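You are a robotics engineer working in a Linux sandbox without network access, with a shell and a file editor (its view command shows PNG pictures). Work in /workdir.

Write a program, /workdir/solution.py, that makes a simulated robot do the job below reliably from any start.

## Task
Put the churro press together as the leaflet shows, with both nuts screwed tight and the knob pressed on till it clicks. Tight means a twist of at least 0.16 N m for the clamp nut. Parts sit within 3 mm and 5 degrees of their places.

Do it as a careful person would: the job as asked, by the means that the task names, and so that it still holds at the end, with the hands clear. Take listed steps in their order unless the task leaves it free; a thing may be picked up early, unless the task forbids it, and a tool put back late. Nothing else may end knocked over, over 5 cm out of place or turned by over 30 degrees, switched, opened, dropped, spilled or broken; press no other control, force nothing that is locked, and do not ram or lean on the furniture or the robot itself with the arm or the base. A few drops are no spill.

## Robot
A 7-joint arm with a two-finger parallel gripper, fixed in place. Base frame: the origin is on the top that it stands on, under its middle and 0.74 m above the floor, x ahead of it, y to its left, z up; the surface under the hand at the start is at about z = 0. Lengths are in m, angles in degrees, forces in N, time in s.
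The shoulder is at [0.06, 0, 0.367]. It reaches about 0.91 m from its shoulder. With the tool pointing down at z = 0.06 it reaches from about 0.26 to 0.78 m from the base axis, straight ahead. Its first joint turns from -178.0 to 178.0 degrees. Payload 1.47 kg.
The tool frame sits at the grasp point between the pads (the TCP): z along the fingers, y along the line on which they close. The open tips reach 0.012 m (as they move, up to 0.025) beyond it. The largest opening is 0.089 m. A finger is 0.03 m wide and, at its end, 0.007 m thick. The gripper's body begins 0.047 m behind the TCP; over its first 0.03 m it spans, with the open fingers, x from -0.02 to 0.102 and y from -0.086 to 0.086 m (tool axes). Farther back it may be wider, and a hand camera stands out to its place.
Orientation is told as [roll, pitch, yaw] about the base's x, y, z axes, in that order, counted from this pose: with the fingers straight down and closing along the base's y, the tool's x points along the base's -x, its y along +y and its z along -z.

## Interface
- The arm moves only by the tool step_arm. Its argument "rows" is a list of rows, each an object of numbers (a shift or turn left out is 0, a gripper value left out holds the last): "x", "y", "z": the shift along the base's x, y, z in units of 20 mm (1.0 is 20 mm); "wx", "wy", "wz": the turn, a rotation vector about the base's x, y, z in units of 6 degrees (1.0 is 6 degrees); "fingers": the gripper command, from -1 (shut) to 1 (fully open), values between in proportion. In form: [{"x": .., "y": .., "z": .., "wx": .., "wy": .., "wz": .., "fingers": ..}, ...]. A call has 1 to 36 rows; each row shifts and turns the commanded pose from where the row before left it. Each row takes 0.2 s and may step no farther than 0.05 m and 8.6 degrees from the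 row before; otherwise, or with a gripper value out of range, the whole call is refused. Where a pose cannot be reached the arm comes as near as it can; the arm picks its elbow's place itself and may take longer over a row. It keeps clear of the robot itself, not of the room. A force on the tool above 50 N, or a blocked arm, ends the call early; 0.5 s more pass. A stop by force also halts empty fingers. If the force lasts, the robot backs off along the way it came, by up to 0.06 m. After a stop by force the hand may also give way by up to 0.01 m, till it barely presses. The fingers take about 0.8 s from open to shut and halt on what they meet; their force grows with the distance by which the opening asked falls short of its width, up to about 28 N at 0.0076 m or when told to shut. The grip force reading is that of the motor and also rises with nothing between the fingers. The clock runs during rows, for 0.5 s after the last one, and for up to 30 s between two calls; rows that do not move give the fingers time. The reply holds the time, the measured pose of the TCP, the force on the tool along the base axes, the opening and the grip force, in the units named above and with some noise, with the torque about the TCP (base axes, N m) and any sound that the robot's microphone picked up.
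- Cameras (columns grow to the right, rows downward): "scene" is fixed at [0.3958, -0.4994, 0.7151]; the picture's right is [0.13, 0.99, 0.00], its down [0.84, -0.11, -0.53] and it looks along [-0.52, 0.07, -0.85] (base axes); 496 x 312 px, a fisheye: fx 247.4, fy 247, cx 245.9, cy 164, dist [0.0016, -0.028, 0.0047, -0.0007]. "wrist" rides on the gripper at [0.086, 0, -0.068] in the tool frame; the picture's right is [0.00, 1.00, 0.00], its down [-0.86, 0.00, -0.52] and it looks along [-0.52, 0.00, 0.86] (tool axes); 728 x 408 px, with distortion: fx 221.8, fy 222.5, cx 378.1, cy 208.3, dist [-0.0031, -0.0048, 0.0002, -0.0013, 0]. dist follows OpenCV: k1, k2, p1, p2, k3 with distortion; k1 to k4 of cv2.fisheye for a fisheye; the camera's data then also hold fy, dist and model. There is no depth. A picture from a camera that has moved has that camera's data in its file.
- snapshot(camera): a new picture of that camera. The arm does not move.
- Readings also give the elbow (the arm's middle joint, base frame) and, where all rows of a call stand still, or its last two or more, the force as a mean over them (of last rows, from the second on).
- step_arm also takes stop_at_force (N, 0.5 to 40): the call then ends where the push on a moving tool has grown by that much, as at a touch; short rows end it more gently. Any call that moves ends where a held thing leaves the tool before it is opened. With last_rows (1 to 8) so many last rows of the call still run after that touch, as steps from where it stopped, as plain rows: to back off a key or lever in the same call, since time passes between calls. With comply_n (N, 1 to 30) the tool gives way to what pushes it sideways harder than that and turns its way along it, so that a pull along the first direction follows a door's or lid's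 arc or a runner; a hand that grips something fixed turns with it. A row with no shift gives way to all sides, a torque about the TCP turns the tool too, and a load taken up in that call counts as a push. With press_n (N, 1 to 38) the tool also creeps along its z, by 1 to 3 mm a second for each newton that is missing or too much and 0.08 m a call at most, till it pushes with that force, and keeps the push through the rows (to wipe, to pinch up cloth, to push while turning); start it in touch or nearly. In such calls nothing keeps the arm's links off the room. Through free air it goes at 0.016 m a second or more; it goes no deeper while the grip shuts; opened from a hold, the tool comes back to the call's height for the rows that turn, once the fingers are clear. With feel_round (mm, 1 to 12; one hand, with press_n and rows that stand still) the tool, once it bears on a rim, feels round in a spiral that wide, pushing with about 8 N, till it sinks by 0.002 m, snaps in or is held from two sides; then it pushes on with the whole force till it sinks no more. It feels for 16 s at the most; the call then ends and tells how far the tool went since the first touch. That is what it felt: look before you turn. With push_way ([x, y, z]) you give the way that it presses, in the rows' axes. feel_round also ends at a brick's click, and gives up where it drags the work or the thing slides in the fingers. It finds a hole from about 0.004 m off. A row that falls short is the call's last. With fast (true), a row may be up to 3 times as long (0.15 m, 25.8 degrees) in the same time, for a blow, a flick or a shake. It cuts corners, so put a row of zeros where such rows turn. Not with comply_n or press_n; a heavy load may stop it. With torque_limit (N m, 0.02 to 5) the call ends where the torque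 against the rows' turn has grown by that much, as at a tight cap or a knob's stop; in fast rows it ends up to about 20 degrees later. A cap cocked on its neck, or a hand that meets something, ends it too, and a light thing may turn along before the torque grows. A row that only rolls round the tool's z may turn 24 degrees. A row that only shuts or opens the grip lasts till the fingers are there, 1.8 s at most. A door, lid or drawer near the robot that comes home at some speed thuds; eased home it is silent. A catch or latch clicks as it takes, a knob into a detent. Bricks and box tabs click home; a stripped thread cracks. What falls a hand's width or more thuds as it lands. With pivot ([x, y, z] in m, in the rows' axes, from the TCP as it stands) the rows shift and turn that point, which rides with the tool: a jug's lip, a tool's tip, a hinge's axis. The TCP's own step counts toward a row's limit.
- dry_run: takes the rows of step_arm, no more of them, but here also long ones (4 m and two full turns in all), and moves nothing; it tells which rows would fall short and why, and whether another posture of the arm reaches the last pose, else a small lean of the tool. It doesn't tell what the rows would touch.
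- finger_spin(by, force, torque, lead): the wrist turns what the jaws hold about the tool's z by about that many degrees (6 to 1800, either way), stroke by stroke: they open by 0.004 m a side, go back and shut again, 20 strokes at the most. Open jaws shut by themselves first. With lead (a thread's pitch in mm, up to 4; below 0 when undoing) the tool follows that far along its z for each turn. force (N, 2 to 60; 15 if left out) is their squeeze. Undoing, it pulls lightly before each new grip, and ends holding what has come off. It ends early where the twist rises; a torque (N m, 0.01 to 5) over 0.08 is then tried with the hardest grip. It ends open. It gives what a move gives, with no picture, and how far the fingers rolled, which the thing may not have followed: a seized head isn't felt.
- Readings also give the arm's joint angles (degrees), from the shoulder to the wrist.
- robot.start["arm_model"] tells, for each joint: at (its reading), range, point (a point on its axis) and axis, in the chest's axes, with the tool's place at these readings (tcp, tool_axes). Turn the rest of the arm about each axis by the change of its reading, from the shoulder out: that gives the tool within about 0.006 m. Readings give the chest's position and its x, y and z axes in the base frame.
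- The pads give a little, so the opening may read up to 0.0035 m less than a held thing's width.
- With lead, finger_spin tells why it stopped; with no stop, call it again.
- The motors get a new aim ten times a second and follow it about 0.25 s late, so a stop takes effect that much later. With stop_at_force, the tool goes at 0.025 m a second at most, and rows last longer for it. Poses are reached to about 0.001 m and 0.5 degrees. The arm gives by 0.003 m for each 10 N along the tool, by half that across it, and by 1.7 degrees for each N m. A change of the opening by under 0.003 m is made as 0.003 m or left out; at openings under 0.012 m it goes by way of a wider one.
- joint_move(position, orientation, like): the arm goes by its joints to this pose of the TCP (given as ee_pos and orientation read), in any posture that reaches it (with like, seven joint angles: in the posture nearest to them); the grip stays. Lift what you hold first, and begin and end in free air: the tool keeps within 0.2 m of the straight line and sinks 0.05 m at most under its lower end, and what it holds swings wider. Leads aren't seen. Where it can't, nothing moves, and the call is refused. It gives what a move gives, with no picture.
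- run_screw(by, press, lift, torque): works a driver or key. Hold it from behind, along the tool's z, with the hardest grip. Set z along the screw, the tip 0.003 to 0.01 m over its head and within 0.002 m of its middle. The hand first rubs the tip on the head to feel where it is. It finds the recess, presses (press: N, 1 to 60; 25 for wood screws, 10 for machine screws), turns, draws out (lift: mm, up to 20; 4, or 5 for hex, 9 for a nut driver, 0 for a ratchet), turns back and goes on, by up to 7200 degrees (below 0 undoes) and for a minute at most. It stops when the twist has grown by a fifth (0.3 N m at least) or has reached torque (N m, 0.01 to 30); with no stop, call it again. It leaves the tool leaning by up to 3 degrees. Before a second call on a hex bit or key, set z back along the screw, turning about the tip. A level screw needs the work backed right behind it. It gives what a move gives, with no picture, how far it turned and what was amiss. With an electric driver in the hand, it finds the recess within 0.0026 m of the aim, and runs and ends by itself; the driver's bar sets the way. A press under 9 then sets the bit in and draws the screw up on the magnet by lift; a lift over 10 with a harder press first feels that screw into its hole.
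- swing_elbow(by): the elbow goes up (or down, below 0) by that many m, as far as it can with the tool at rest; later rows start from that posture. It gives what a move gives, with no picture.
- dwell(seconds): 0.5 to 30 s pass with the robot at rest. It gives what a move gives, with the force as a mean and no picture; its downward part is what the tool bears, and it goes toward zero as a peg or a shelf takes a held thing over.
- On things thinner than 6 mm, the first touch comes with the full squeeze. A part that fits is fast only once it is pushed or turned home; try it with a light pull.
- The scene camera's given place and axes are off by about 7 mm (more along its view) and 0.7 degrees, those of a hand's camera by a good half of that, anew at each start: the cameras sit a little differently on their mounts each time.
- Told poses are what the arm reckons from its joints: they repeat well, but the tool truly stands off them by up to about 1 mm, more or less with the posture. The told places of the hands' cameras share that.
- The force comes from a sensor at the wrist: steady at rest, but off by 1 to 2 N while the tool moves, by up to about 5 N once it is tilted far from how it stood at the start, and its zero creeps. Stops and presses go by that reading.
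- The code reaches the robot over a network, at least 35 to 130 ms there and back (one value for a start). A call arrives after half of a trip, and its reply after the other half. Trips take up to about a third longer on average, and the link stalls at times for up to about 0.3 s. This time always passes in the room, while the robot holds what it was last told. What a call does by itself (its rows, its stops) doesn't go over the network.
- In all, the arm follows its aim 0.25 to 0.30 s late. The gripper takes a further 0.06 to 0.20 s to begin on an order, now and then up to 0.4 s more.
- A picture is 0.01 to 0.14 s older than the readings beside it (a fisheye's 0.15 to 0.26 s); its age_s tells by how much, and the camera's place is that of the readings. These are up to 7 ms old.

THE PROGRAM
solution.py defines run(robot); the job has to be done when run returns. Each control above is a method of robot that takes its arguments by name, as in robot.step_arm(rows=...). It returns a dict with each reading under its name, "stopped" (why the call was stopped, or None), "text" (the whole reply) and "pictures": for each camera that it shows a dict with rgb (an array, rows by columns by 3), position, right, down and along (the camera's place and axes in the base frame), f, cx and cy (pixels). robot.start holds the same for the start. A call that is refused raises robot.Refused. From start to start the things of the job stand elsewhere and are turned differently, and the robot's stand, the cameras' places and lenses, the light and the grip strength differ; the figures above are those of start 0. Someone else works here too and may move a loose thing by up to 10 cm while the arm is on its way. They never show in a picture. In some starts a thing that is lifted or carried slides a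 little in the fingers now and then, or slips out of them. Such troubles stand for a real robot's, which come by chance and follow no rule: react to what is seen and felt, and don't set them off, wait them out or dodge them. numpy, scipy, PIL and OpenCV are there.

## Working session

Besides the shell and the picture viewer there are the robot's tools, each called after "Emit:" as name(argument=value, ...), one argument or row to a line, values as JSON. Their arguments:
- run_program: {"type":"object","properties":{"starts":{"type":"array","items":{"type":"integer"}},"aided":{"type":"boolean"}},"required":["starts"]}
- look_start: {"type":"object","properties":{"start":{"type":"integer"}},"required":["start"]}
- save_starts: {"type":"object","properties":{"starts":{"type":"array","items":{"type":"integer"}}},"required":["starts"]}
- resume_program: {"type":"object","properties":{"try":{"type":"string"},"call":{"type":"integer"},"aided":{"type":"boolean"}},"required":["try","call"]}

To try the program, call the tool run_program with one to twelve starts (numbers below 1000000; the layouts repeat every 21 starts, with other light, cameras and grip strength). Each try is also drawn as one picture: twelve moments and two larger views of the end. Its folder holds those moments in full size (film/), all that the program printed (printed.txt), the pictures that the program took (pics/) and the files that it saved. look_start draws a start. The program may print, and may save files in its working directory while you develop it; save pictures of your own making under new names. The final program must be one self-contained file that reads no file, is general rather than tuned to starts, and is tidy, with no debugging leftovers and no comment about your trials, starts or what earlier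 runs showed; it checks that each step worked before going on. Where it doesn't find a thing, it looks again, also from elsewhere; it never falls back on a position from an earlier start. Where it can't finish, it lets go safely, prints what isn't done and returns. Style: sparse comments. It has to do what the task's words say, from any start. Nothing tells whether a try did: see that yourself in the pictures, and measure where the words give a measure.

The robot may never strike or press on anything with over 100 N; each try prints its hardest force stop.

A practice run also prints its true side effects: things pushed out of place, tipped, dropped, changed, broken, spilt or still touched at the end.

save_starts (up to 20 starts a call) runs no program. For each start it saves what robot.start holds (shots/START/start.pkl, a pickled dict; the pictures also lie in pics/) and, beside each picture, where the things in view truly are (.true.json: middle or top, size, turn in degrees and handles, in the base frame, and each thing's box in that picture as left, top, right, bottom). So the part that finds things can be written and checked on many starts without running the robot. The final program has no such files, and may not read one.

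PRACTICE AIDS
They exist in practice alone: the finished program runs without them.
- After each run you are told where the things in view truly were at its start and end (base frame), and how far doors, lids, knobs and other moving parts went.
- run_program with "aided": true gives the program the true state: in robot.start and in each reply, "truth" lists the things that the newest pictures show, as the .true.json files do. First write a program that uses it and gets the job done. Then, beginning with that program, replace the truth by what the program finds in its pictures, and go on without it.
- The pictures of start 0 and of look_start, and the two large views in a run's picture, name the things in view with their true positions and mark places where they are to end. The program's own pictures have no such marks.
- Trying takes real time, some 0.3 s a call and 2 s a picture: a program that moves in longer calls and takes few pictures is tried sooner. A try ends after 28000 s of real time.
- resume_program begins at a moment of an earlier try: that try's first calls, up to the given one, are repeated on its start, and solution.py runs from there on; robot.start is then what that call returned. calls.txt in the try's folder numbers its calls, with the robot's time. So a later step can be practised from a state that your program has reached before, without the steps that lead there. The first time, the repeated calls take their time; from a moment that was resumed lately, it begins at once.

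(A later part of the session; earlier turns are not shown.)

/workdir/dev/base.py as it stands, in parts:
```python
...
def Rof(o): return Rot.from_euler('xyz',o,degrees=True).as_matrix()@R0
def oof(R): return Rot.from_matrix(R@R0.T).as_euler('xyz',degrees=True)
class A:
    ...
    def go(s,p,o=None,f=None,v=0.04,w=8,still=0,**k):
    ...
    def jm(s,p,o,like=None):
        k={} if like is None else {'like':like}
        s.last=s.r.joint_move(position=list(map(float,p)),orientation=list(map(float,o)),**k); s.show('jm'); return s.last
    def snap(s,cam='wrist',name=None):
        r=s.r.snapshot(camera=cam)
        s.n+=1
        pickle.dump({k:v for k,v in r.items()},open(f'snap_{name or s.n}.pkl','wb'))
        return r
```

View /workdir/dev/m.png

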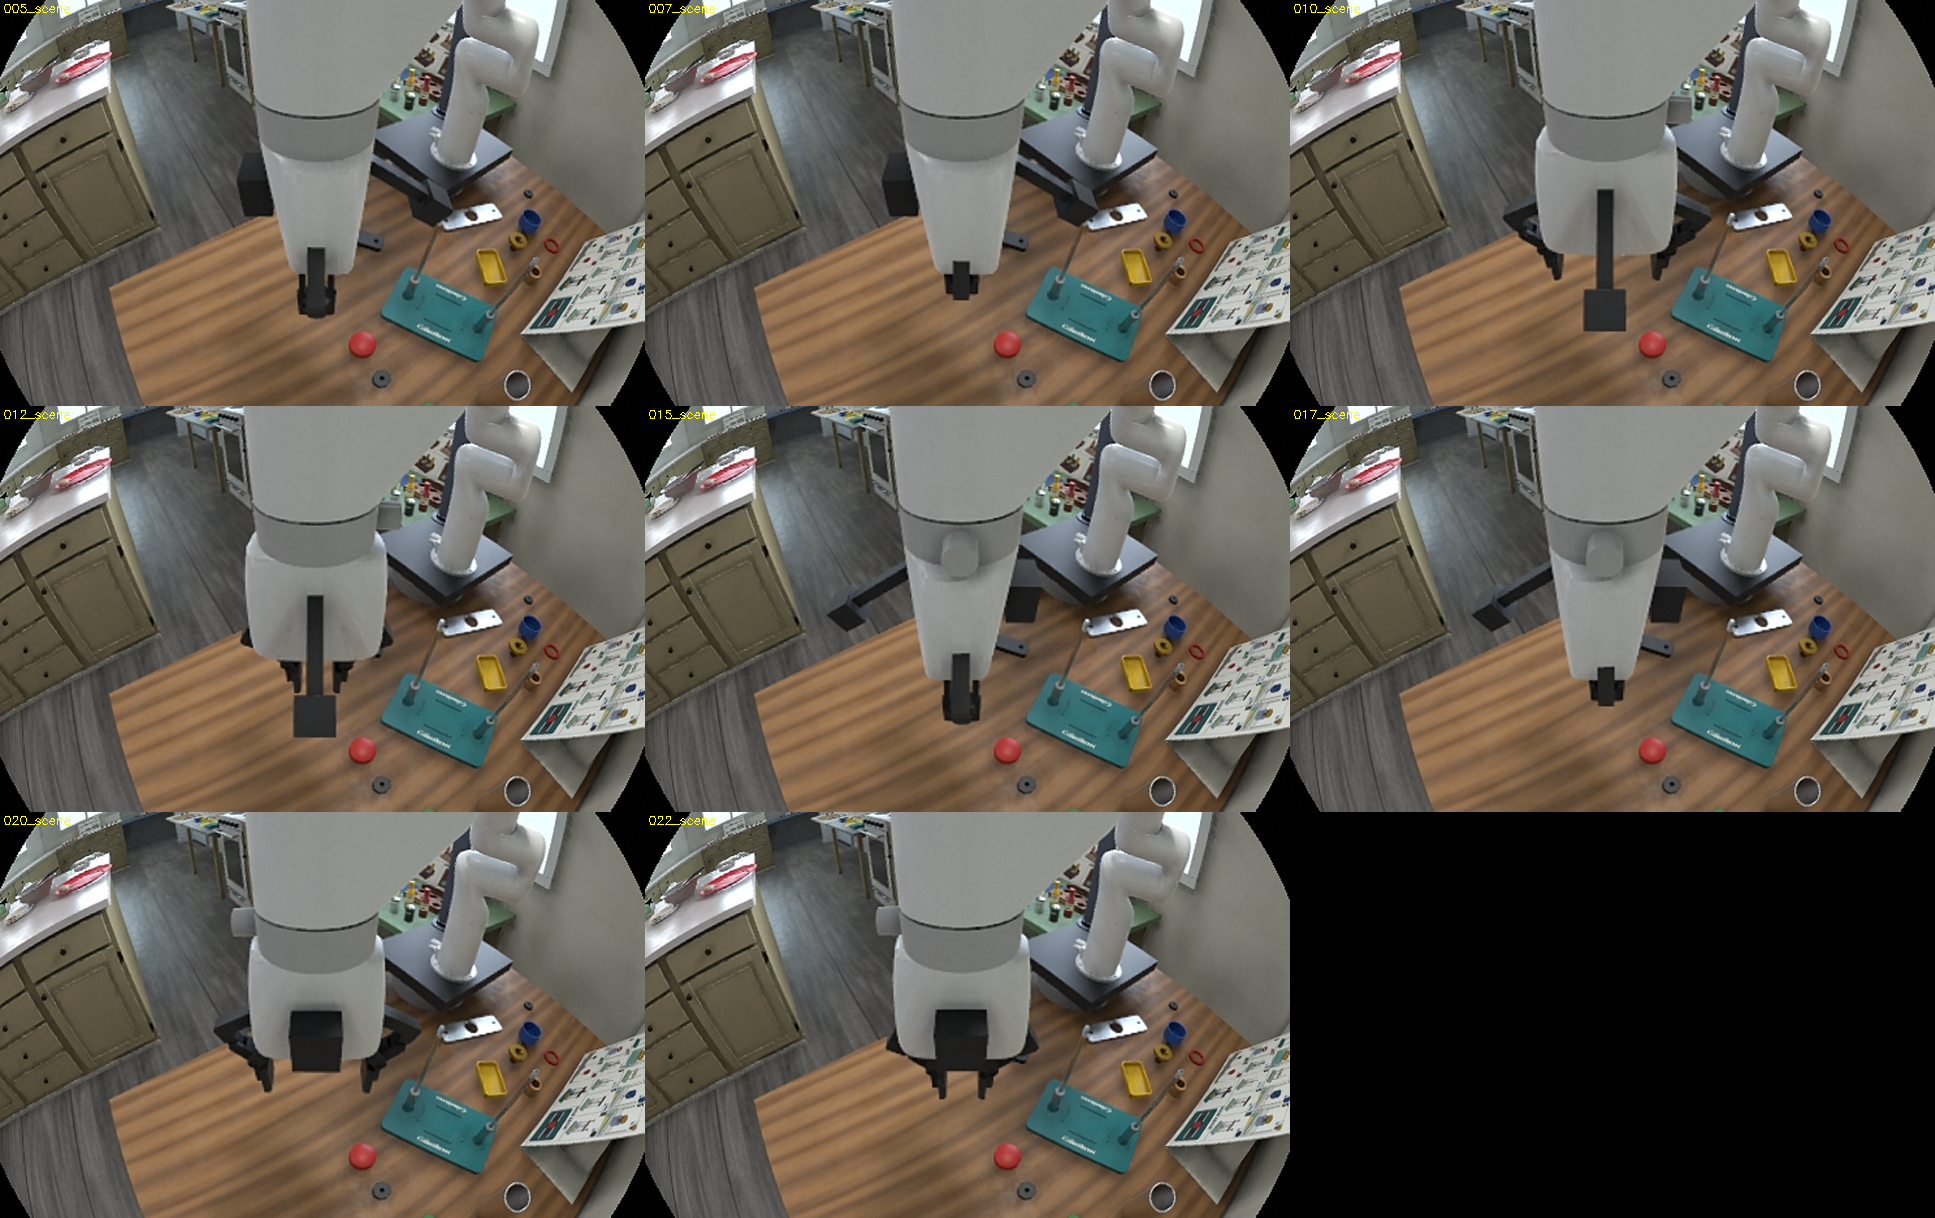

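```bash
cd /workdir; cat > dev/sharp.py <<'E'
import pickle,cv2,numpy as np
for s in range(20):
    im=pickle.load(open(f'shots/{s}/start.pkl','rb'))['pictures']['wrist']['rgb']
    g=im.astype(np.float32).mean(2)
    n=np.median(np.abs(g-cv2.GaussianBlur(g,(0,0),1.5)))*1.48
    gx=np.hypot(cv2.Sobel(g,-1,1,0),cv2.Sobel(g,-1,0,1))/8
    g2=cv2.GaussianBlur(g,(0,0),2); gx2=np.hypot(cv2.Sobel(g2,-1,1,0),cv2.Sobel(g2,-1,0,1))/8
    print(s,'mean %.0f noise %.2f sharp %.2f'%(g.mean(),n,np.percentile(gx,99.5)/np.percentile(gx2,99.5)))
E
python3 dev/sharp.py
cat >> dev/base.py <<'E'
    def cam_at(s,target,dist,yaw,pitch,**k):
        # put the camera at dist from target, target 8 degrees above the picture's middle
        R=Rot.from_euler('z',yaw,degrees=True).as_matrix()@Rof([0,pitch,0])
        d=np.array([-np.sin(np.radians(23)),0,np.cos(np.radians(23))])
        p=np.array(target)-R@(d*dist)-R@np.array([0.0865,0,-0.068])
        return p,oof(R)
E
python3 - <<'E'
import json
for s in (2,7,9,10,17):
    th={}
    for c in ('scene','wrist'):
        for t in json.load(open(f'/workdir/shots/{s}/pics/000_{c}.true.json'))['things']:
            th[(t['name'],tuple(t['centre']))]=t
    print(s,[(k[0].split()[-1],k[1][:2],t['yaw']) for k,t in th.items()])
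E
```

```text
0 mean 111 noise 1.13 sharp 1.81
1 mean 100 noise 2.04 sharp 2.25
2 mean 106 noise 2.85 sharp 2.63
3 mean 109 noise 1.29 sharp 2.04
4 mean 133 noise 1.27 sharp 1.94
5 mean 110 noise 1.16 sharp 2.24
6 mean 114 noise 0.83 sharp 2.11
7 mean 113 noise 1.96 sharp 1.94
8 mean 99 noise 1.16 sharp 2.20
9 mean 109 noise 1.28 sharp 2.38
10 mean 107 noise 1.13 sharp 2.71
11 mean 118 noise 1.44 sharp 2.30
12 mean 133 noise 1.69 sharp 2.17
13 mean 142 noise 2.61 sharp 2.37
14 mean 93 noise 2.09 sharp 2.19
15 mean 126 noise 2.42 sharp 2.29
16 mean 103 noise 2.69 sharp 2.54
17 mean 107 noise 2.22 sharp 2.29
18 mean 93 noise 1.56 sharp 1.98
19 mean 106 noise 1.59 sharp 2.49
2 [('stand', (0.503, -0.044), 138.0), ('pan', (0.349, 0.115), -53.0), ('plate', (0.232, -0.012), -25.0), ('holder', (0.189, 0.271), -158.0), ('nozzle', (0.226, 0.353), 34.0), ('ring', (0.295, 0.227), 31.0), ('barrel', (0.578, -0.257), 85.0), ('plunger', (0.676, -0.152), -47.0), ('bar', (0.619, -0.345), 55.0), ('collar', (0.638, -0.001), -109.0), ('nut', (0.315, 0.318), 2.0), ('nut', (0.343, -0.237), 35.0), ('knob', (0.82, -0.299), 112.0), ('leaflet', (0.537, 0.296), -46.0), ('rest', (0.4, 0.173), 135.0)]
7 [('stand', (0.256, 0.1), 165.0), ('pan', (0.219, 0.405), 129.0), ('plate', (0.063, 0.292), -72.0), ('holder', (0.278, 0.521), -165.0), ('nozzle', (0.216, 0.281), -106.0), ('ring', (0.357, 0.372), -164.0), ('barrel', (0.444, -0.206), -102.0), ('plunger', (0.354, -0.149), -14.0), ('bar', (0.064, -0.323), -159.0), ('collar', (0.344, -0.062), -27.0), ('nut', (0.0, -0.174), 117.0), ('knob', (0.321, -0.268), 124.0), ('rest', (0.355, 0.29), 90.0), ('leaflet', (0.543, 0.313), -89.0)]
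9 [('stand', (0.51, -0.132), -48.0), ('pan', (0.362, -0.018), -35.0), ('plate', (0.24, -0.079), -66.0), ('holder', (0.191, 0.185), 144.0), ('nozzle', (0.594, -0.03), 74.0), ('ring', (0.393, 0.117), -43.0), ('barrel', (0.454, -0.336), -157.0), ('plunger', (0.839, -0.271), -11.0), ('bar', (0.639, -0.461), -116.0), ('collar', (0.633, -0.279), 22.0), ('nut', (0.415, 0.224), 118.0), ('nut', (0.762, -0.329), -53.0), ('knob', (0.716, -0.092), -111.0), ('rest', (0.47, 0.103), 135.0), ('leaflet', (0.612, 0.234), -45.0)]
10 [('stand', (0.291, -0.044), -84.0), ('pan', (0.396, 0.307), -168.0), ('plate', (0.176, 0.216), -77.0), ('holder', (0.462, 0.411), -164.0), ('nozzle', (0.43, 0.014), -77.0), ('ring', (0.341, 0.203), 173.0), ('barrel', (0.442, -0.122), -171.0), ('plunger', (0.212, -0.212), 113.0), ('bar', (0.236, -0.447), -105.0), ('collar', (0.503, -0.152), -94.0), ('nut', (0.264, 0.205), -18.0), ('nut', (0.278, -0.217), 119.0), ('knob', (0.357, -0.251), -136.0), ('leaflet', (0.598, 0.148), -90.0)]
17 [('stand', (0.504, -0.14), 134.0), ('pan', (0.343, -0.034), -20.0), ('plate', (0.31, -0.154), -48.0), ('holder', (0.354, 0.119), -119.0), ('nozzle', (0.662, -0.043), -125.0), ('ring', (0.419, 0.173), 140.0), ('barrel', (0.634, -0.287), 150.0), ('plunger', (0.806, -0.033), -1.0), ('bar', (0.56, -0.492), 112.0), ('collar', (0.703, -0.325), 92.0), ('nut', (0.257, 0.087), 109.0), ('nut', (0.567, -0.339), 107.0), ('knob', (0.585, -0.009), 116.0), ('rest', (0.47, 0.103), 135.0), ('leaflet', (0.613, 0.225), -45.0)]
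```

```bash
cd /workdir; cat > dev/vis.py <<'E'
import numpy as np, cv2, json, pickle
def load(f):
    d=json.load(open(f[:-4]+'.json')); d={k:(np.array(v) if isinstance(v,list) else v) for k,v in d.items()}
    d['rgb']=cv2.imread(f)[...,::-1].copy(); return d
def proj(c,P):
    Q=(np.atleast_2d(P)-c['position'])@np.array([c['right'],c['down'],c['along']]).T
    k=c['dist']
    if c['model']=='fisheye':
        r=np.hypot(Q[:,0],Q[:,1]); t=np.arctan2(r,Q[:,2]); td=t*(1+k[0]*t**2+k[1]*t**4+k[2]*t**6+k[3]*t**8)
        x,y=Q[:,0]/r*td,Q[:,1]/r*td
    else:
        a,b=Q[:,0]/Q[:,2],Q[:,1]/Q[:,2]; r=a*a+b*b; s=1+k[0]*r+k[1]*r*r+k[4]*r**3
        x=a*s+2*k[2]*a*b+k[3]*(r+2*a*a); y=b*s+k[2]*(r+2*b*b)+2*k[3]*a*b
    return np.c_[x*c['f']+c['cx'],y*c['fy']+c['cy']]
def ray(c,uv):
    K=np.array([[c['f'],0,c['cx']],[0,c['fy'],c['cy']],[0,0,1]]); uv=np.array(uv,float).reshape(-1,1,2)
    n=(cv2.fisheye.undistortPoints(uv,K,c['dist']) if c['model']=='fisheye' else cv2.undistortPoints(uv,K,c['dist'])).reshape(-1,2)
    return np.c_[n,np.ones(len(n))]@np.array([c['right'],c['down'],c['along']])
E
python3 - <<'E'
import sys; sys.path.insert(0,'/workdir/dev')
from vis import *; from base import Rof
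# side views: resample the scene picture onto the tool's x-z plane
out=[]
for f,yaw,plane in (('005',-124.1,0),('015',55.9,0),('010',145.9,1),('012',145.9,1)):
    c=load(f'/workdir/runs/005_start16/pics/{f}_scene.png'); R=Rof([0,0,yaw]); p=np.array([0.2485,-0.5467,0.3])
    a,z=np.meshgrid(np.arange(-0.12,0.12,0.0005),np.arange(-0.26,0.04,0.0005))
    L=np.zeros((a.size,3)); L[:,plane]=a.ravel(); L[:,2]=z.ravel()
    uv=proj(c,p+L@R.T).astype(np.float32).reshape(*a.shape,2)
    im=cv2.remap(c['rgb'][...,::-1],uv[...,0],uv[...,1],cv2.INTER_CUBIC); im=np.clip(im*1.5,0,255).astype(np.uint8)
    for i in range(0,im.shape[1],40): cv2.line(im,(i,0),(i,600),(0,255,255) if i==240 else (0,130,0),1)
    for i in range(0,600,40): cv2.line(im,(0,i),(480,i),(0,255,255) if i==520 else (0,130,0),1)
    out.append(im)
cv2.imwrite('/workdir/dev/m.png',np.hstack(out))
E
```

```text
(no output)
```

View /workdir/dev/m.png

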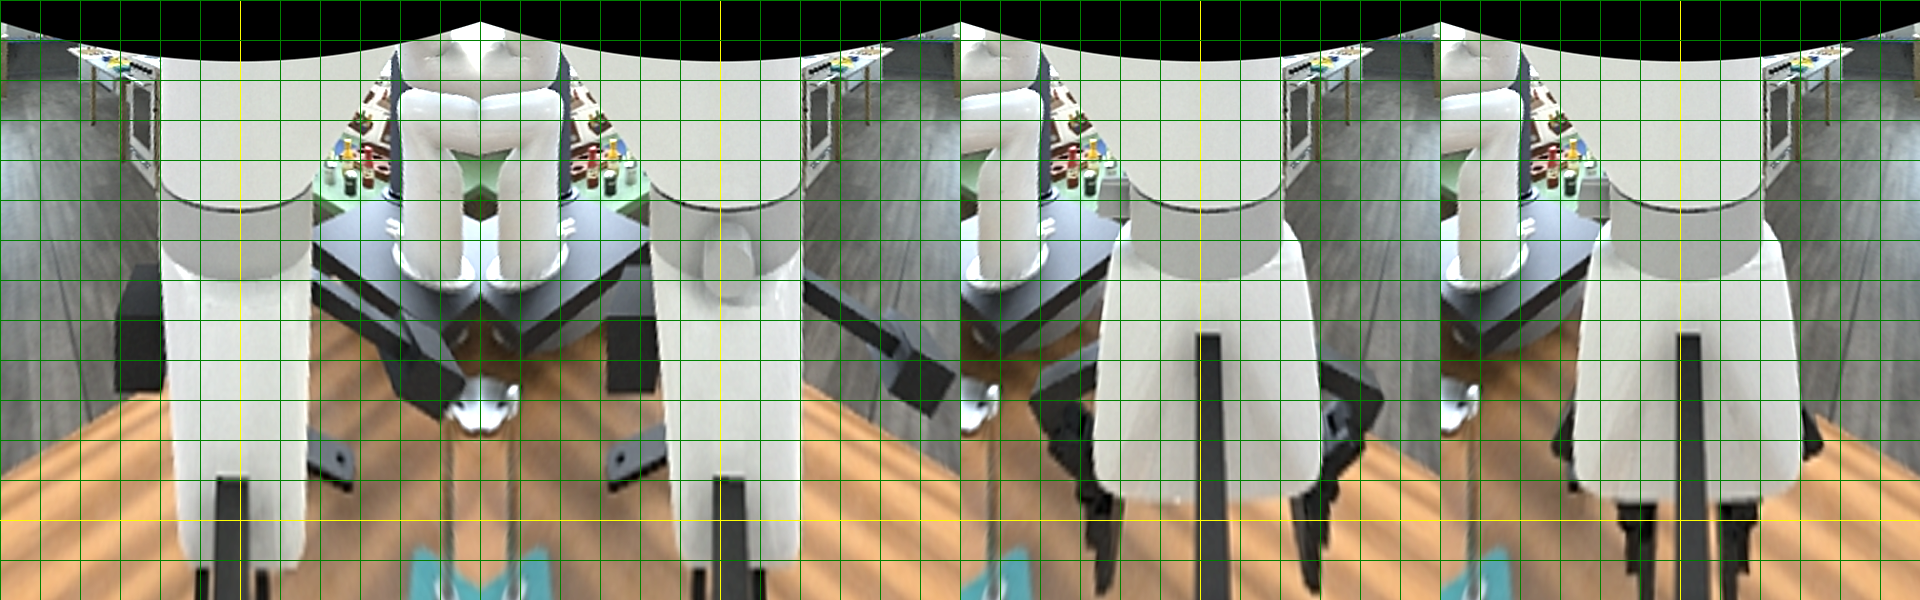

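```bash
cd /workdir; cat dev/base.py > solution.py; cat >> solution.py <<'E'
def run(robot):
    a=A(robot)
    def view(name,p,yaws,zsafe=0.34,pitch=0):
        az=np.degrees(np.arctan2(p[1],p[0]-0.06))
        for i,yaw in enumerate(yaws):
            j7=(az-yaw+180+180)%360-180
            o=oof(Rot.from_euler('z',yaw,degrees=True).as_matrix()@Rof([0,pitch,0]))
            a.jm([p[0],p[1],max(zsafe,p[2])],o,like=[az,0,0,120,0,60,j7])
            a.go(p,o,still=2,stop_at_force=None) if False else a.go(p,o,still=2)
            a.snap(name=f'{name}{i}')
            a.go([p[0],p[1],max(zsafe,p[2])],o)
    a.go([0.40,-0.215,0.36])
    view('stand',[0.291,-0.044,0.30],[96,186,276,51,141,231])
    view('standlow',[0.291,-0.044,0.09],[141,231,321,51])
    view('pan',[0.396,0.307,0.05],[102,192-30])
    view('plate',[0.176,0.216+0.02,0.06],[103,193,283])
    view('holder',[0.44,0.411,0.08],[0-30,270,300])
    view('nozzle',[0.43,0.014,0.07],[90,60])
    view('ring',[0.341,0.203,0.04],[90,270])
    view('barrel',[0.442,-0.122,0.14],[90,150])
    view('plunger',[0.212,-0.212,0.19],[90,0])
    view('bar',[0.236,-0.447,0.05],[75,165,255])
    view('collar',[0.503,-0.152,0.15],[90,150])
    view('nut',[0.264,0.205,0.04],[180,270])
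    view('knob',[0.357,-0.251,0.06],[90,150])
    view('mount',[0.35,0.0,0.30],[180])
    view('mountb',[0.1,0.33,0.25],[270])
    view('mountc',[0.1,-0.33,0.25],[90])
E
```

```text
(no output)
```

Emit:
run_program(
  starts=[10],
  aided=true,
)

```text
start 10: the program ran to its end; ended at 254 s after 153 calls; force stops 0; side effects: none; picture: runs/006_start10/film.png
truly, at the start (base frame, m): press stand middle [0.291, -0.044, 0.122], turned -84.0 degrees; drip pan middle [0.396, 0.307, 0.009], turned -168.0 degrees; bridge plate middle [0.176, 0.216, 0.006], turned -77.0 degrees; nozzle holder middle [0.462, 0.411, 0.022], turned -164.0 degrees; star nozzle middle [0.43, 0.014, 0.019], turned -77.0 degrees; seal ring middle [0.341, 0.203, 0.004], turned 173.0 degrees; dough barrel middle [0.442, -0.122, 0.055], turned -171.0 degrees; dough plunger middle [0.212, -0.212, 0.076], turned 113.0 degrees; guide bar middle [0.236, -0.447, 0.007], turned -105.0 degrees; stop collar middle [0.503, -0.152, 0.006], turned -94.0 degrees; clamp nut middle [0.264, 0.205, 0.008], turned -18.0 degrees; clamp nut middle [0.278, -0.217, 0.008], turned 119.0 degrees; palm knob middle [0.357, -0.251, 0.017], turned -136.0 degrees; churro press leaflet middle [0.598, 0.148, 0.133], turned -90.0 degrees
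truly, at the end (base frame, m): press stand middle [0.291, -0.044, 0.122], turned -84.0 degrees; drip pan middle [0.396, 0.307, 0.009], turned -168.0 degrees; bridge plate middle [0.176, 0.216, 0.006], turned -77.0 degrees; nozzle holder middle [0.462, 0.411, 0.022], turned -164.0 degrees; star nozzle middle [0.43, 0.014, 0.019], turned -77.0 degrees; seal ring middle [0.341, 0.203, 0.004], turned 173.0 degrees; dough barrel middle [0.442, -0.122, 0.055], turned -171.0 degrees; dough plunger middle [0.212, -0.212, 0.076], turned 113.0 degrees; guide bar middle [0.236, -0.447, 0.007], turned -105.0 degrees; stop collar middle [0.503, -0.152, 0.006], turned -94.0 degrees; clamp nut middle [0.264, 0.205, 0.008], turned -18.0 degrees; clamp nut middle [0.278, -0.217, 0.008], turned 119.0 degrees; palm knob middle [0.357, -0.251, 0.017], turned -136.0 degrees
0.0] F [-0.2, -0.4, -0.1] M [0.03, -0.03, -0.02] op 0.0888 0.1 [47.2, -37.2, -1.6, 147.4, -1.2, 69.8, -43.6] None
jm 226.3 [0.3564, -0.2516, 0.3399] [-0.3, 0.0, 89.9] F [-0.1, -0.4, -0.3] M [0.05, -0.02, 0.0] op 0.0888 0.1 [-38.6, -16.1, -1.6, 131.5, -0.3, 64.4, 50.0] None
go 228.7 [0.3578, -0.2495, 0.0603] [0.3, 0.1, 90.0] F [-0.3, -0.2, -0.1] M [0.02, -0.05, 0.0] op 0.0888 0.0 [-37.5, 21.3, -1.9, 144.7, 1.8, 14.1, 48.9] None
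go 230.8 [0.3566, -0.2509, 0.3399] [-0.1, 0.0, 90.1] F [-0.1, 0.0, -0.4] M [0.01, -0.01, -0.03] op 0.0888 0.0 [-39.3, -16.0, -0.9, 131.4, -0.3, 64.6, 49.9] None
jm 232.7 [0.3568, -0.2511, 0.34] [0.0, 0.0, 150.3] F [-0.2, -0.1, -0.3] M [0.02, -0.04, -0.02] op 0.0888 0.1 [-40.1, -16.0, -0.2, 131.3, 0.0, 64.6, -10.5] None
go 235.3 [0.3566, -0.2503, 0.0604] [0.2, 0.0, 149.6] F [-0.1, -0.2, -0.3] M [0.03, -0.02, -0.01] op 0.0888 0.0 [-38.7, 21.2, -1.2, 145.0, 1.0, 13.8, -10.4] None
go 237.4 [0.3575, -0.2517, 0.3401] [-0.1, 0.2, 150.0] F [-0.2, -0.7, 0.1] M [0.1, -0.04, -0.01] op 0.0888 0.1 [-39.9, -15.9, -0.4, 131.2, 0.0, 64.5, -10.2] None
jm 239.1 [0.35, 0.0007, 0.3401] [0.0, 0.2, -180.0] F [-0.2, -0.2, -0.2] M [0.03, -0.03, -0.01] op 0.0888 0.1 [0.0, -37.2, 0.1, 147.4, 0.1, 69.5, 0.0] None
go 240.5 [0.3501, -0.0002, 0.3003] [0.2, -0.1, 179.9] F [-0.2, -0.1, -0.2] M [0.01, -0.04, -0.01] op 0.0888 0.1 [-0.1, -35.0, 0.2, 152.6, -0.1, 62.5, 0.1] None
go 241.6 [0.3502, -0.0003, 0.34] [-0.3, 0.1, 180.0] F [0.0, -0.3, -0.2] M [0.03, -0.01, 0.0] op 0.0888 0.1 [-0.1, -37.0, -0.1, 147.3, 0.2, 69.6, -0.2] None
jm 243.9 [0.0997, 0.3303, 0.3398] [0.0, 0.0, -90.1] F [-0.2, -0.2, -0.1] M [0.02, -0.03, -0.01] op 0.0888 0.1 [80.7, -27.4, 2.1, 140.7, 1.1, 66.7, -7.8] None
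go 245.5 [0.1002, 0.3299, 0.2506] [0.0, 0.0, -90.1] F [-0.3, -0.3, -0.2] M [0.03, -0.04, -0.01] op 0.0888 0.1 [79.7, -20.8, 3.3, 151.0, 1.5, 49.8, -8.0] None
go 246.8 [0.0999, 0.3293, 0.3394] [0.0, 0.1, -90.1] F [-0.1, -0.2, -0.5] M [0.03, -0.02, -0.01] op 0.0888 0.1 [80.8, -27.8, 2.0, 141.1, 1.0, 66.6, -7.7] None
jm 250.7 [0.0995, -0.33, 0.3397] [-0.1, -0.3, 89.8] F [-0.2, -0.3, -0.1] M [0.03, -0.04, -0.01] op 0.0888 0.0 [-80.6, -27.3, -2.3, 140.6, -1.0, 66.9, 8.0] None
go 252.3 [0.1006, -0.3297, 0.2501] [0.2, 0.3, 90.4] F [-0.1, -0.2, -0.1] M [0.02, -0.02, -0.01] op 0.0888 0.0 [-79.6, -21.1, -3.2, 151.4, -1.9, 49.4, 8.3] None
go 253.8 [0.0999, -0.3299, 0.3404] [-0.2, 0.2, 89.9] F [-0.2, -0.2, -0.2] M [0.02, -0.03, -0.01] op 0.0888 0.0 [-80.7, -27.8, -2.2, 141.0, -0.9, 66.5, 7.8] None
```

```bash
cd /workdir; ls runs; grep -v 'None$' runs/006_start10/printed.txt | head
```

```text
002_start1
003_start16
004_start16
005_start16
006_start10
```

```bash
cd /workdir; python3 - <<'E'
import pickle,cv2,glob,numpy as np
def g(n): return pickle.load(open(f'runs/006_start10/snap_{n}.pkl','rb'))['pictures']['wrist']['rgb'][...,::-1]
l=[g(n) for n in ('stand0','stand1','stand3','standlow0','plate0','mount0','mountb0','bar0')]
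cv2.imwrite('dev/m.png',np.vstack([np.hstack(l[i:i+2]) for i in range(0,8,2)]))
l=[cv2.resize(g(n)[110:310,270:480],None,fx=2.2,fy=2.2,interpolation=cv2.INTER_CUBIC) for n in ('pan0','holder0','holder1','nozzle0','ring0','barrel0','plunger0','nut0','knob0','plate1','collar0','standlow1')]
cv2.imwrite('dev/m2.png',np.vstack([np.hstack(l[i:i+4]) for i in range(0,12,4)]))
E
```

```text
(no output)
```

View /workdir/dev/m.png

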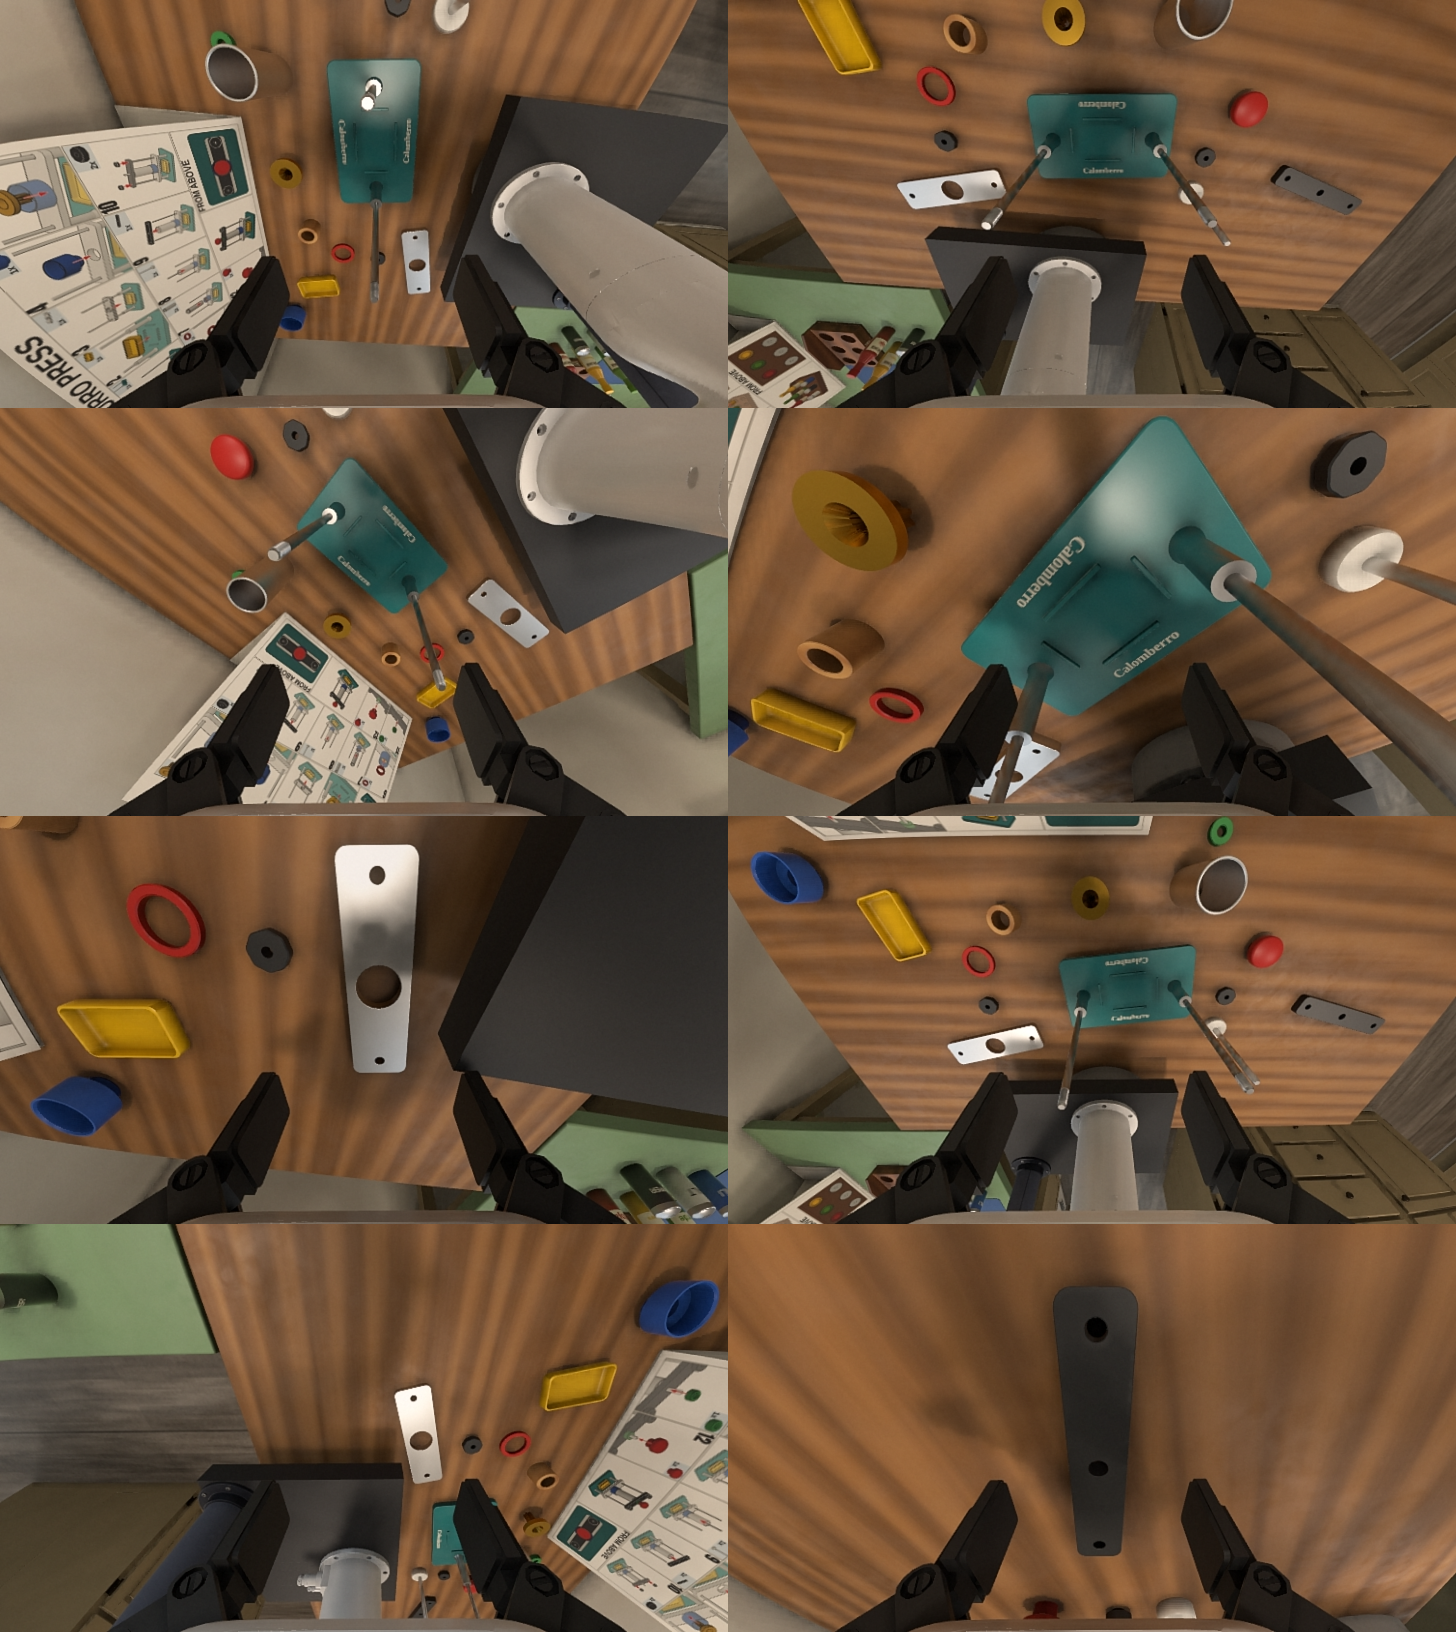

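View /workdir/dev/m2.png

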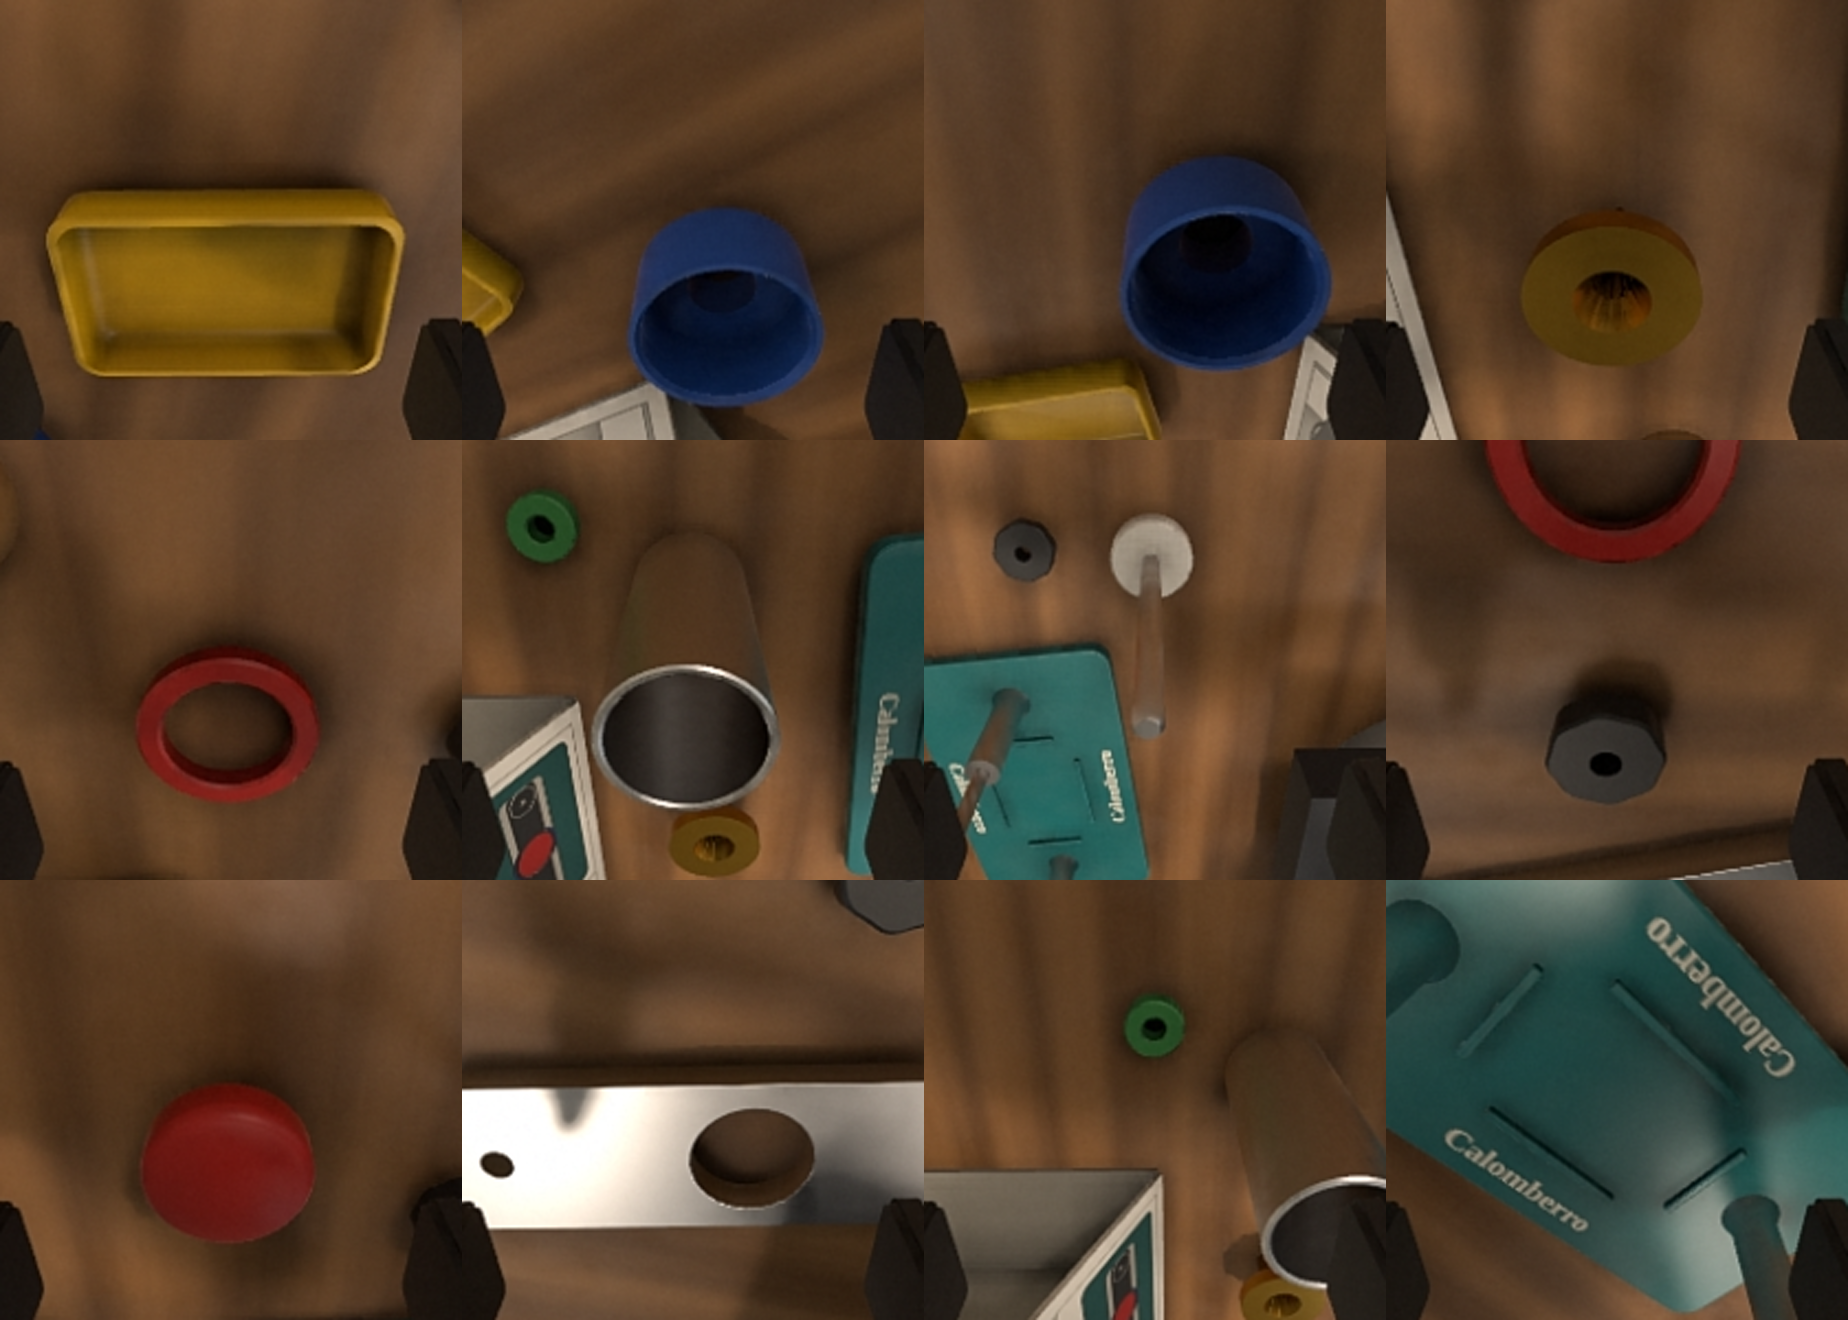

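```bash
cd /workdir; python3 - <<'E'
import sys,re,pickle; sys.path.insert(0,'dev')
from base import *
np.set_printoptions(precision=4,suppress=True)
L=[l for l in open('runs/006_start10/printed.txt') if l.startswith(('go','jm'))][1:]
import glob,os
fs=sorted(glob.glob('runs/006_start10/pics/*wrist.json'))[1:]
import json
A=[]
for i,f in enumerate(fs):
    l=L[3*i+1]; p,o=[np.array(eval(x)) for x in re.findall(r'\[.*?\]',l)[:2]]
    c=json.load(open(f)); R=Rof(o)
    A.append(np.r_[R.T@(np.array(c['position'])-p),R.T@c['along'],R.T@c['right']])
A=np.array(A); print(A.mean(0),A.std(0))
d=pickle.load(open('runs/006_start10/snap_nut0.pkl','rb')); print({k:v for k,v in d['pictures']['wrist'].items() if k!='rgb'}, d['text'], d['taken'])
E
```

```text
[ 0.0866 -0.0001 -0.068  -0.5172 -0.0003  0.8559 -0.      1.      0.0004] [0.0002 0.0003 0.0002 0.0011 0.0011 0.0007 0.0005 0.     0.0012]
{'position': array([0.351 , 0.2048, 0.108 ]), 'right': array([ 0.0039, -1.    ,  0.0036]), 'down': array([-0.8547, -0.0014,  0.5192]), 'along': array([-0.5192, -0.0051, -0.8547]), 'f': 221.8, 'cx': 378.1, 'cy': 208.3, 'fy': 222.5, 'dist': array([-0.0031, -0.0048,  0.0002, -0.0013,  0.    ]), 'model': 'radial', 'age_s': 0.112} taken 
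```

```bash
cd /workdir; cat > dev/meas.py <<'E'
import sys,pickle,glob; sys.path.insert(0,'/workdir/dev')
import numpy as np, cv2
from scipy.spatial.transform import Rotation as Rot
from scipy.optimize import least_squares
from scipy.ndimage import gaussian_filter1d
np.set_printoptions(precision=4,suppress=True,linewidth=160)
class View:
    def __init__(s,c):
        s.c=c; s.pos=np.array(c['position']); A=np.array([c['right'],c['down'],c['along']]); u,_,v=np.linalg.svd(A); s.A=u@v
        s.lab=cv2.cvtColor(c['rgb'].astype(np.float32)/255,cv2.COLOR_RGB2Lab)
    def eye(s,m): return s.pos+m[:3]@s.A
    def proj(s,P,m):
        c=s.c; Q=((P-s.pos)@s.A.T-m[:3])@Rot.from_rotvec(m[3:6]).as_matrix(); k=c['dist']
        a,b=Q[:,0]/Q[:,2],Q[:,1]/Q[:,2]; r=a*a+b*b; q=1+(k[0]+m[9])*r+k[1]*r*r+m[6]
        return np.c_[(a*q+2*k[2]*a*b+k[3]*(r+2*a*a))*c['f']+c['cx']+m[7],(b*q+k[2]*(r+2*b*b)+2*k[3]*a*b)*c['fy']+c['cy']+m[8]]
def snap(n,run='006_start10'): return View(pickle.load(open(f'/workdir/runs/{run}/snap_{n}.pkl','rb'))['pictures']['wrist'])
def circle(r,z,c=(0,0),n=60):
    t=np.arange(n)*2*np.pi/n; N=np.c_[np.cos(t),np.sin(t),0*t]
    return N*r+[c[0],c[1],z],N
def rrect(a,b,r,z,n=24):
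    P=[];N=[]
    for k,(u,v) in enumerate(((a,b),(b,a),(a,b),(b,a))):
        Q=Rot.from_euler('z',90*k,degrees=True).as_matrix()
        t=(np.arange(n)+.5)/n*2-1; P.append(np.c_[0*t+u,t*(v-r),0*t+z]@Q.T); N.append(np.tile(Q[:,0],(n,1)))
        t=(np.arange(5)+.5)/5*np.pi/2; P.append(np.c_[u-r+r*np.cos(t),v-r+r*np.sin(t),0*t+z]@Q.T); N.append(np.c_[np.cos(t),np.sin(t),0*t]@Q.T)
    return np.vstack(P),np.vstack(N)
def edges(v,uv,nv,rng,wt=(1,1,1)):
    s=np.arange(-rng-2,rng+2.01,.25); tv=nv[:,::-1]*[1,-1]; pr=0
    for o in (-.7,0,.7):
        g=(uv[:,None]+nv[:,None]*s[None,:,None]+o*tv[:,None]).astype(np.float32)
        pr=pr+cv2.remap(v.lab,g[...,0],g[...,1],cv2.INTER_CUBIC,borderMode=cv2.BORDER_REPLICATE)/3
    d=np.linalg.norm(gaussian_filter1d(pr*wt,2,axis=1,order=1),axis=2)*4
    pk=(d[:,1:-1]>=d[:,:-2])&(d[:,1:-1]>d[:,2:])&(abs(s[1:-1])<=rng)
    sc=np.where(pk,d[:,1:-1]*np.exp(-(s[1:-1]/rng)**2),0); i=sc.argmax(1)+1; r=np.arange(len(i))
    a,b,c=d[r,i-1],d[r,i],d[r,i+1]
    off=s[i]+.125*(a-c)/np.minimum(a-2*b+c,-1e-9)
    ok=(sc.max(1)>0)&(uv[:,0]>4)&(uv[:,0]<723)&(uv[:,1]>4)&(uv[:,1]<403)
    return np.where(ok,off,0),np.where(ok,b,0)
FING=np.zeros((408,728),np.uint8)
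for sg in (1,-1):
    cv2.fillPoly(FING,[np.array([(371+sg*x,y) for x,y in ((78,250),(78,300),(112,385),(0,385),(0,408),(280,408),(200,335),(165,318),(115,250))])],1)
def fit(views,model,x0,free,rngs=(8,5,3,2,1.5,1.5),wt=(1,1,1),minstr=2,quiet=False):
    """model(x) -> list of (P,N,mode); x is a dict; 'm' is the mount"""
    x={k:np.array(v,float) for k,v in x0.items()}
    idx=[(k,i) for k in free for i in (range(x[k].size) if free[k] is None else free[k])]
    def unpack(z):
        y={k:v.copy() for k,v in x.items()}
        for (k,i),d in zip(idx,z): y[k].flat[i]+=d
        return y
    for rng in rngs:
        obs=[]
        for v in views:
            for j,(P,N,mode) in enumerate(model(x,v)):
                T=np.cross([0,0,1],N) if mode!='side' else np.tile([0,0,1.],(len(P),1))
                uv=v.proj(P,x['m']); t=v.proj(P+T*1e-4,x['m'])-uv; t/=np.linalg.norm(t,axis=1)[:,None]; nv=t[:,::-1]*[1,-1]
                nv*=np.sign(((v.proj(P+N*1e-4,x['m'])-uv)*nv).sum(1))[:,None]
                off,st=edges(v,uv,nv,rng,wt); facing=((v.eye(x['m'])-P)*N).sum(1)
                ok=(st>minstr)&(((P-v.pos)@v.A[2])>.02)&(FING[np.clip(uv[:,1],0,407).astype(int),np.clip(uv[:,0],0,727).astype(int)]==0)
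                if mode=='far': ok&=facing<0
                if mode=='near': ok&=facing>0
                obs.append((v,j,ok,(uv+nv*off[:,None])[ok],nv[ok]))
        def res(z,split=False):
            y=unpack(z); M={id(v):model(y,v) for v in views}
            r=[((v.proj(M[id(v)][j][0][ok],y['m'])-uv)*nv).sum(1) for v,j,ok,uv,nv in obs]
            return r if split else np.concatenate(r+[z*10])
        z=least_squares(res,np.zeros(len(idx)),loss='cauchy',f_scale=rng/6,x_scale=1e-3,max_nfev=15).x
        rs=res(z,True); x=unpack(z)
    r=np.concatenate(rs)
    if not quiet: print('n',len(r),'mad %.3f'%(np.median(abs(r))*1.48),{k:x[k] for k in free})
    return x,obs,rs
def place(curves,p):
    R=Rot.from_euler('z',p[2]).as_matrix()
    return [(P@R.T+[p[0],p[1],0],N@R.T,m) for (P,N),m in curves]
def draw(views,model,x,out,sc=5,size=None,cols=3):
    T=[]
    for v in views:
        U=[v.proj(P,x['m']) for P,N,m in model(x,v)]; A=np.vstack(U); A=A[(A>0).all(1)&(A<[728,408]).all(1)]; c=(A.min(0)+A.max(0))/2; h=size or int((A.max(0)-A.min(0)).max()/2+10)
        s=300/h; M=np.array([[s,0,300-s*c[0]],[0,s,300-s*c[1]]])
        im=cv2.warpAffine(v.c['rgb'][...,::-1],M,(600,600),flags=cv2.INTER_CUBIC); im=(255*(im/255)**.7).astype(np.uint8)
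        for u in np.vstack(U): cv2.circle(im,tuple(int(q) for q in np.clip((u-c)*s+300,-9,700)*8),8,(0,255,0),-1,cv2.LINE_AA,3)
        T.append(im)
    while len(T)%cols: T.append(T[0]*0)
    if out: cv2.imwrite(out,np.vstack([np.hstack(T[i:i+cols]) for i in range(0,len(T),cols)]))
    return T
E
cat > dev/m1.py <<'E'
from meas import *
names=['stand0','stand1','stand2','stand3','stand4','stand5','standlow0','standlow1','standlow2','standlow3','mount0']
V=[snap(n) for n in names]
def model(x,v):
    a,b,r,z=x['base']; d,r1,z1,r2,z2=x['post']
    c=[(rrect(a,b,r,z),'far'),(rrect(a,b,r,x['z0'][0]),'near')]
    for s in (1,-1): c+=[(circle(r1,z1,(s*d,0),24),'all'),(circle(r2,z2,(s*d,0),16),'all')]
    return place(c,x['p'])
x0=dict(m=np.zeros(10),p=[.291,-.044,np.radians(-84)],base=[.11,.065,.012,.012],post=[.075,.010,.065,.005,.245],z0=[0.])
x,_,_=fit(V,lambda x,v:model(x,v)[:2],x0,dict(m=range(6),p=None),rngs=(10,6,4,3,2))
x,_,_=fit(V,lambda x,v:model(x,v)[:2],x,dict(m=range(6),p=None,base=[2,3]),rngs=(3,2,1.5))
draw(V[:3]+V[6:9],model,x,'/workdir/dev/m.png')
pickle.dump(x,open('/workdir/dev/x1.pkl','wb'))
E
cd dev; time python3 m1.py
```

```text
n 1192 mad 0.451 {'m': array([ 0.0038, -0.0026, -0.0011,  0.    ,  0.0024,  0.0038,  0.    ,  0.    ,  0.    ,  0.    ]), 'p': array([ 0.2908, -0.0431, -1.4631])}
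n 1142 mad 0.291 {'m': array([ 0.0043, -0.0101,  0.0119,  0.    , -0.0001,  0.007 ,  0.    ,  0.    ,  0.    ,  0.    ]), 'p': array([ 0.2909, -0.0427, -1.4671]), 'base': array([ 0.11  ,  0.065 ,  0.0128, -0.0026])}
real	0m6.901s
user	0m12.311s
sys	0m0.127s
```

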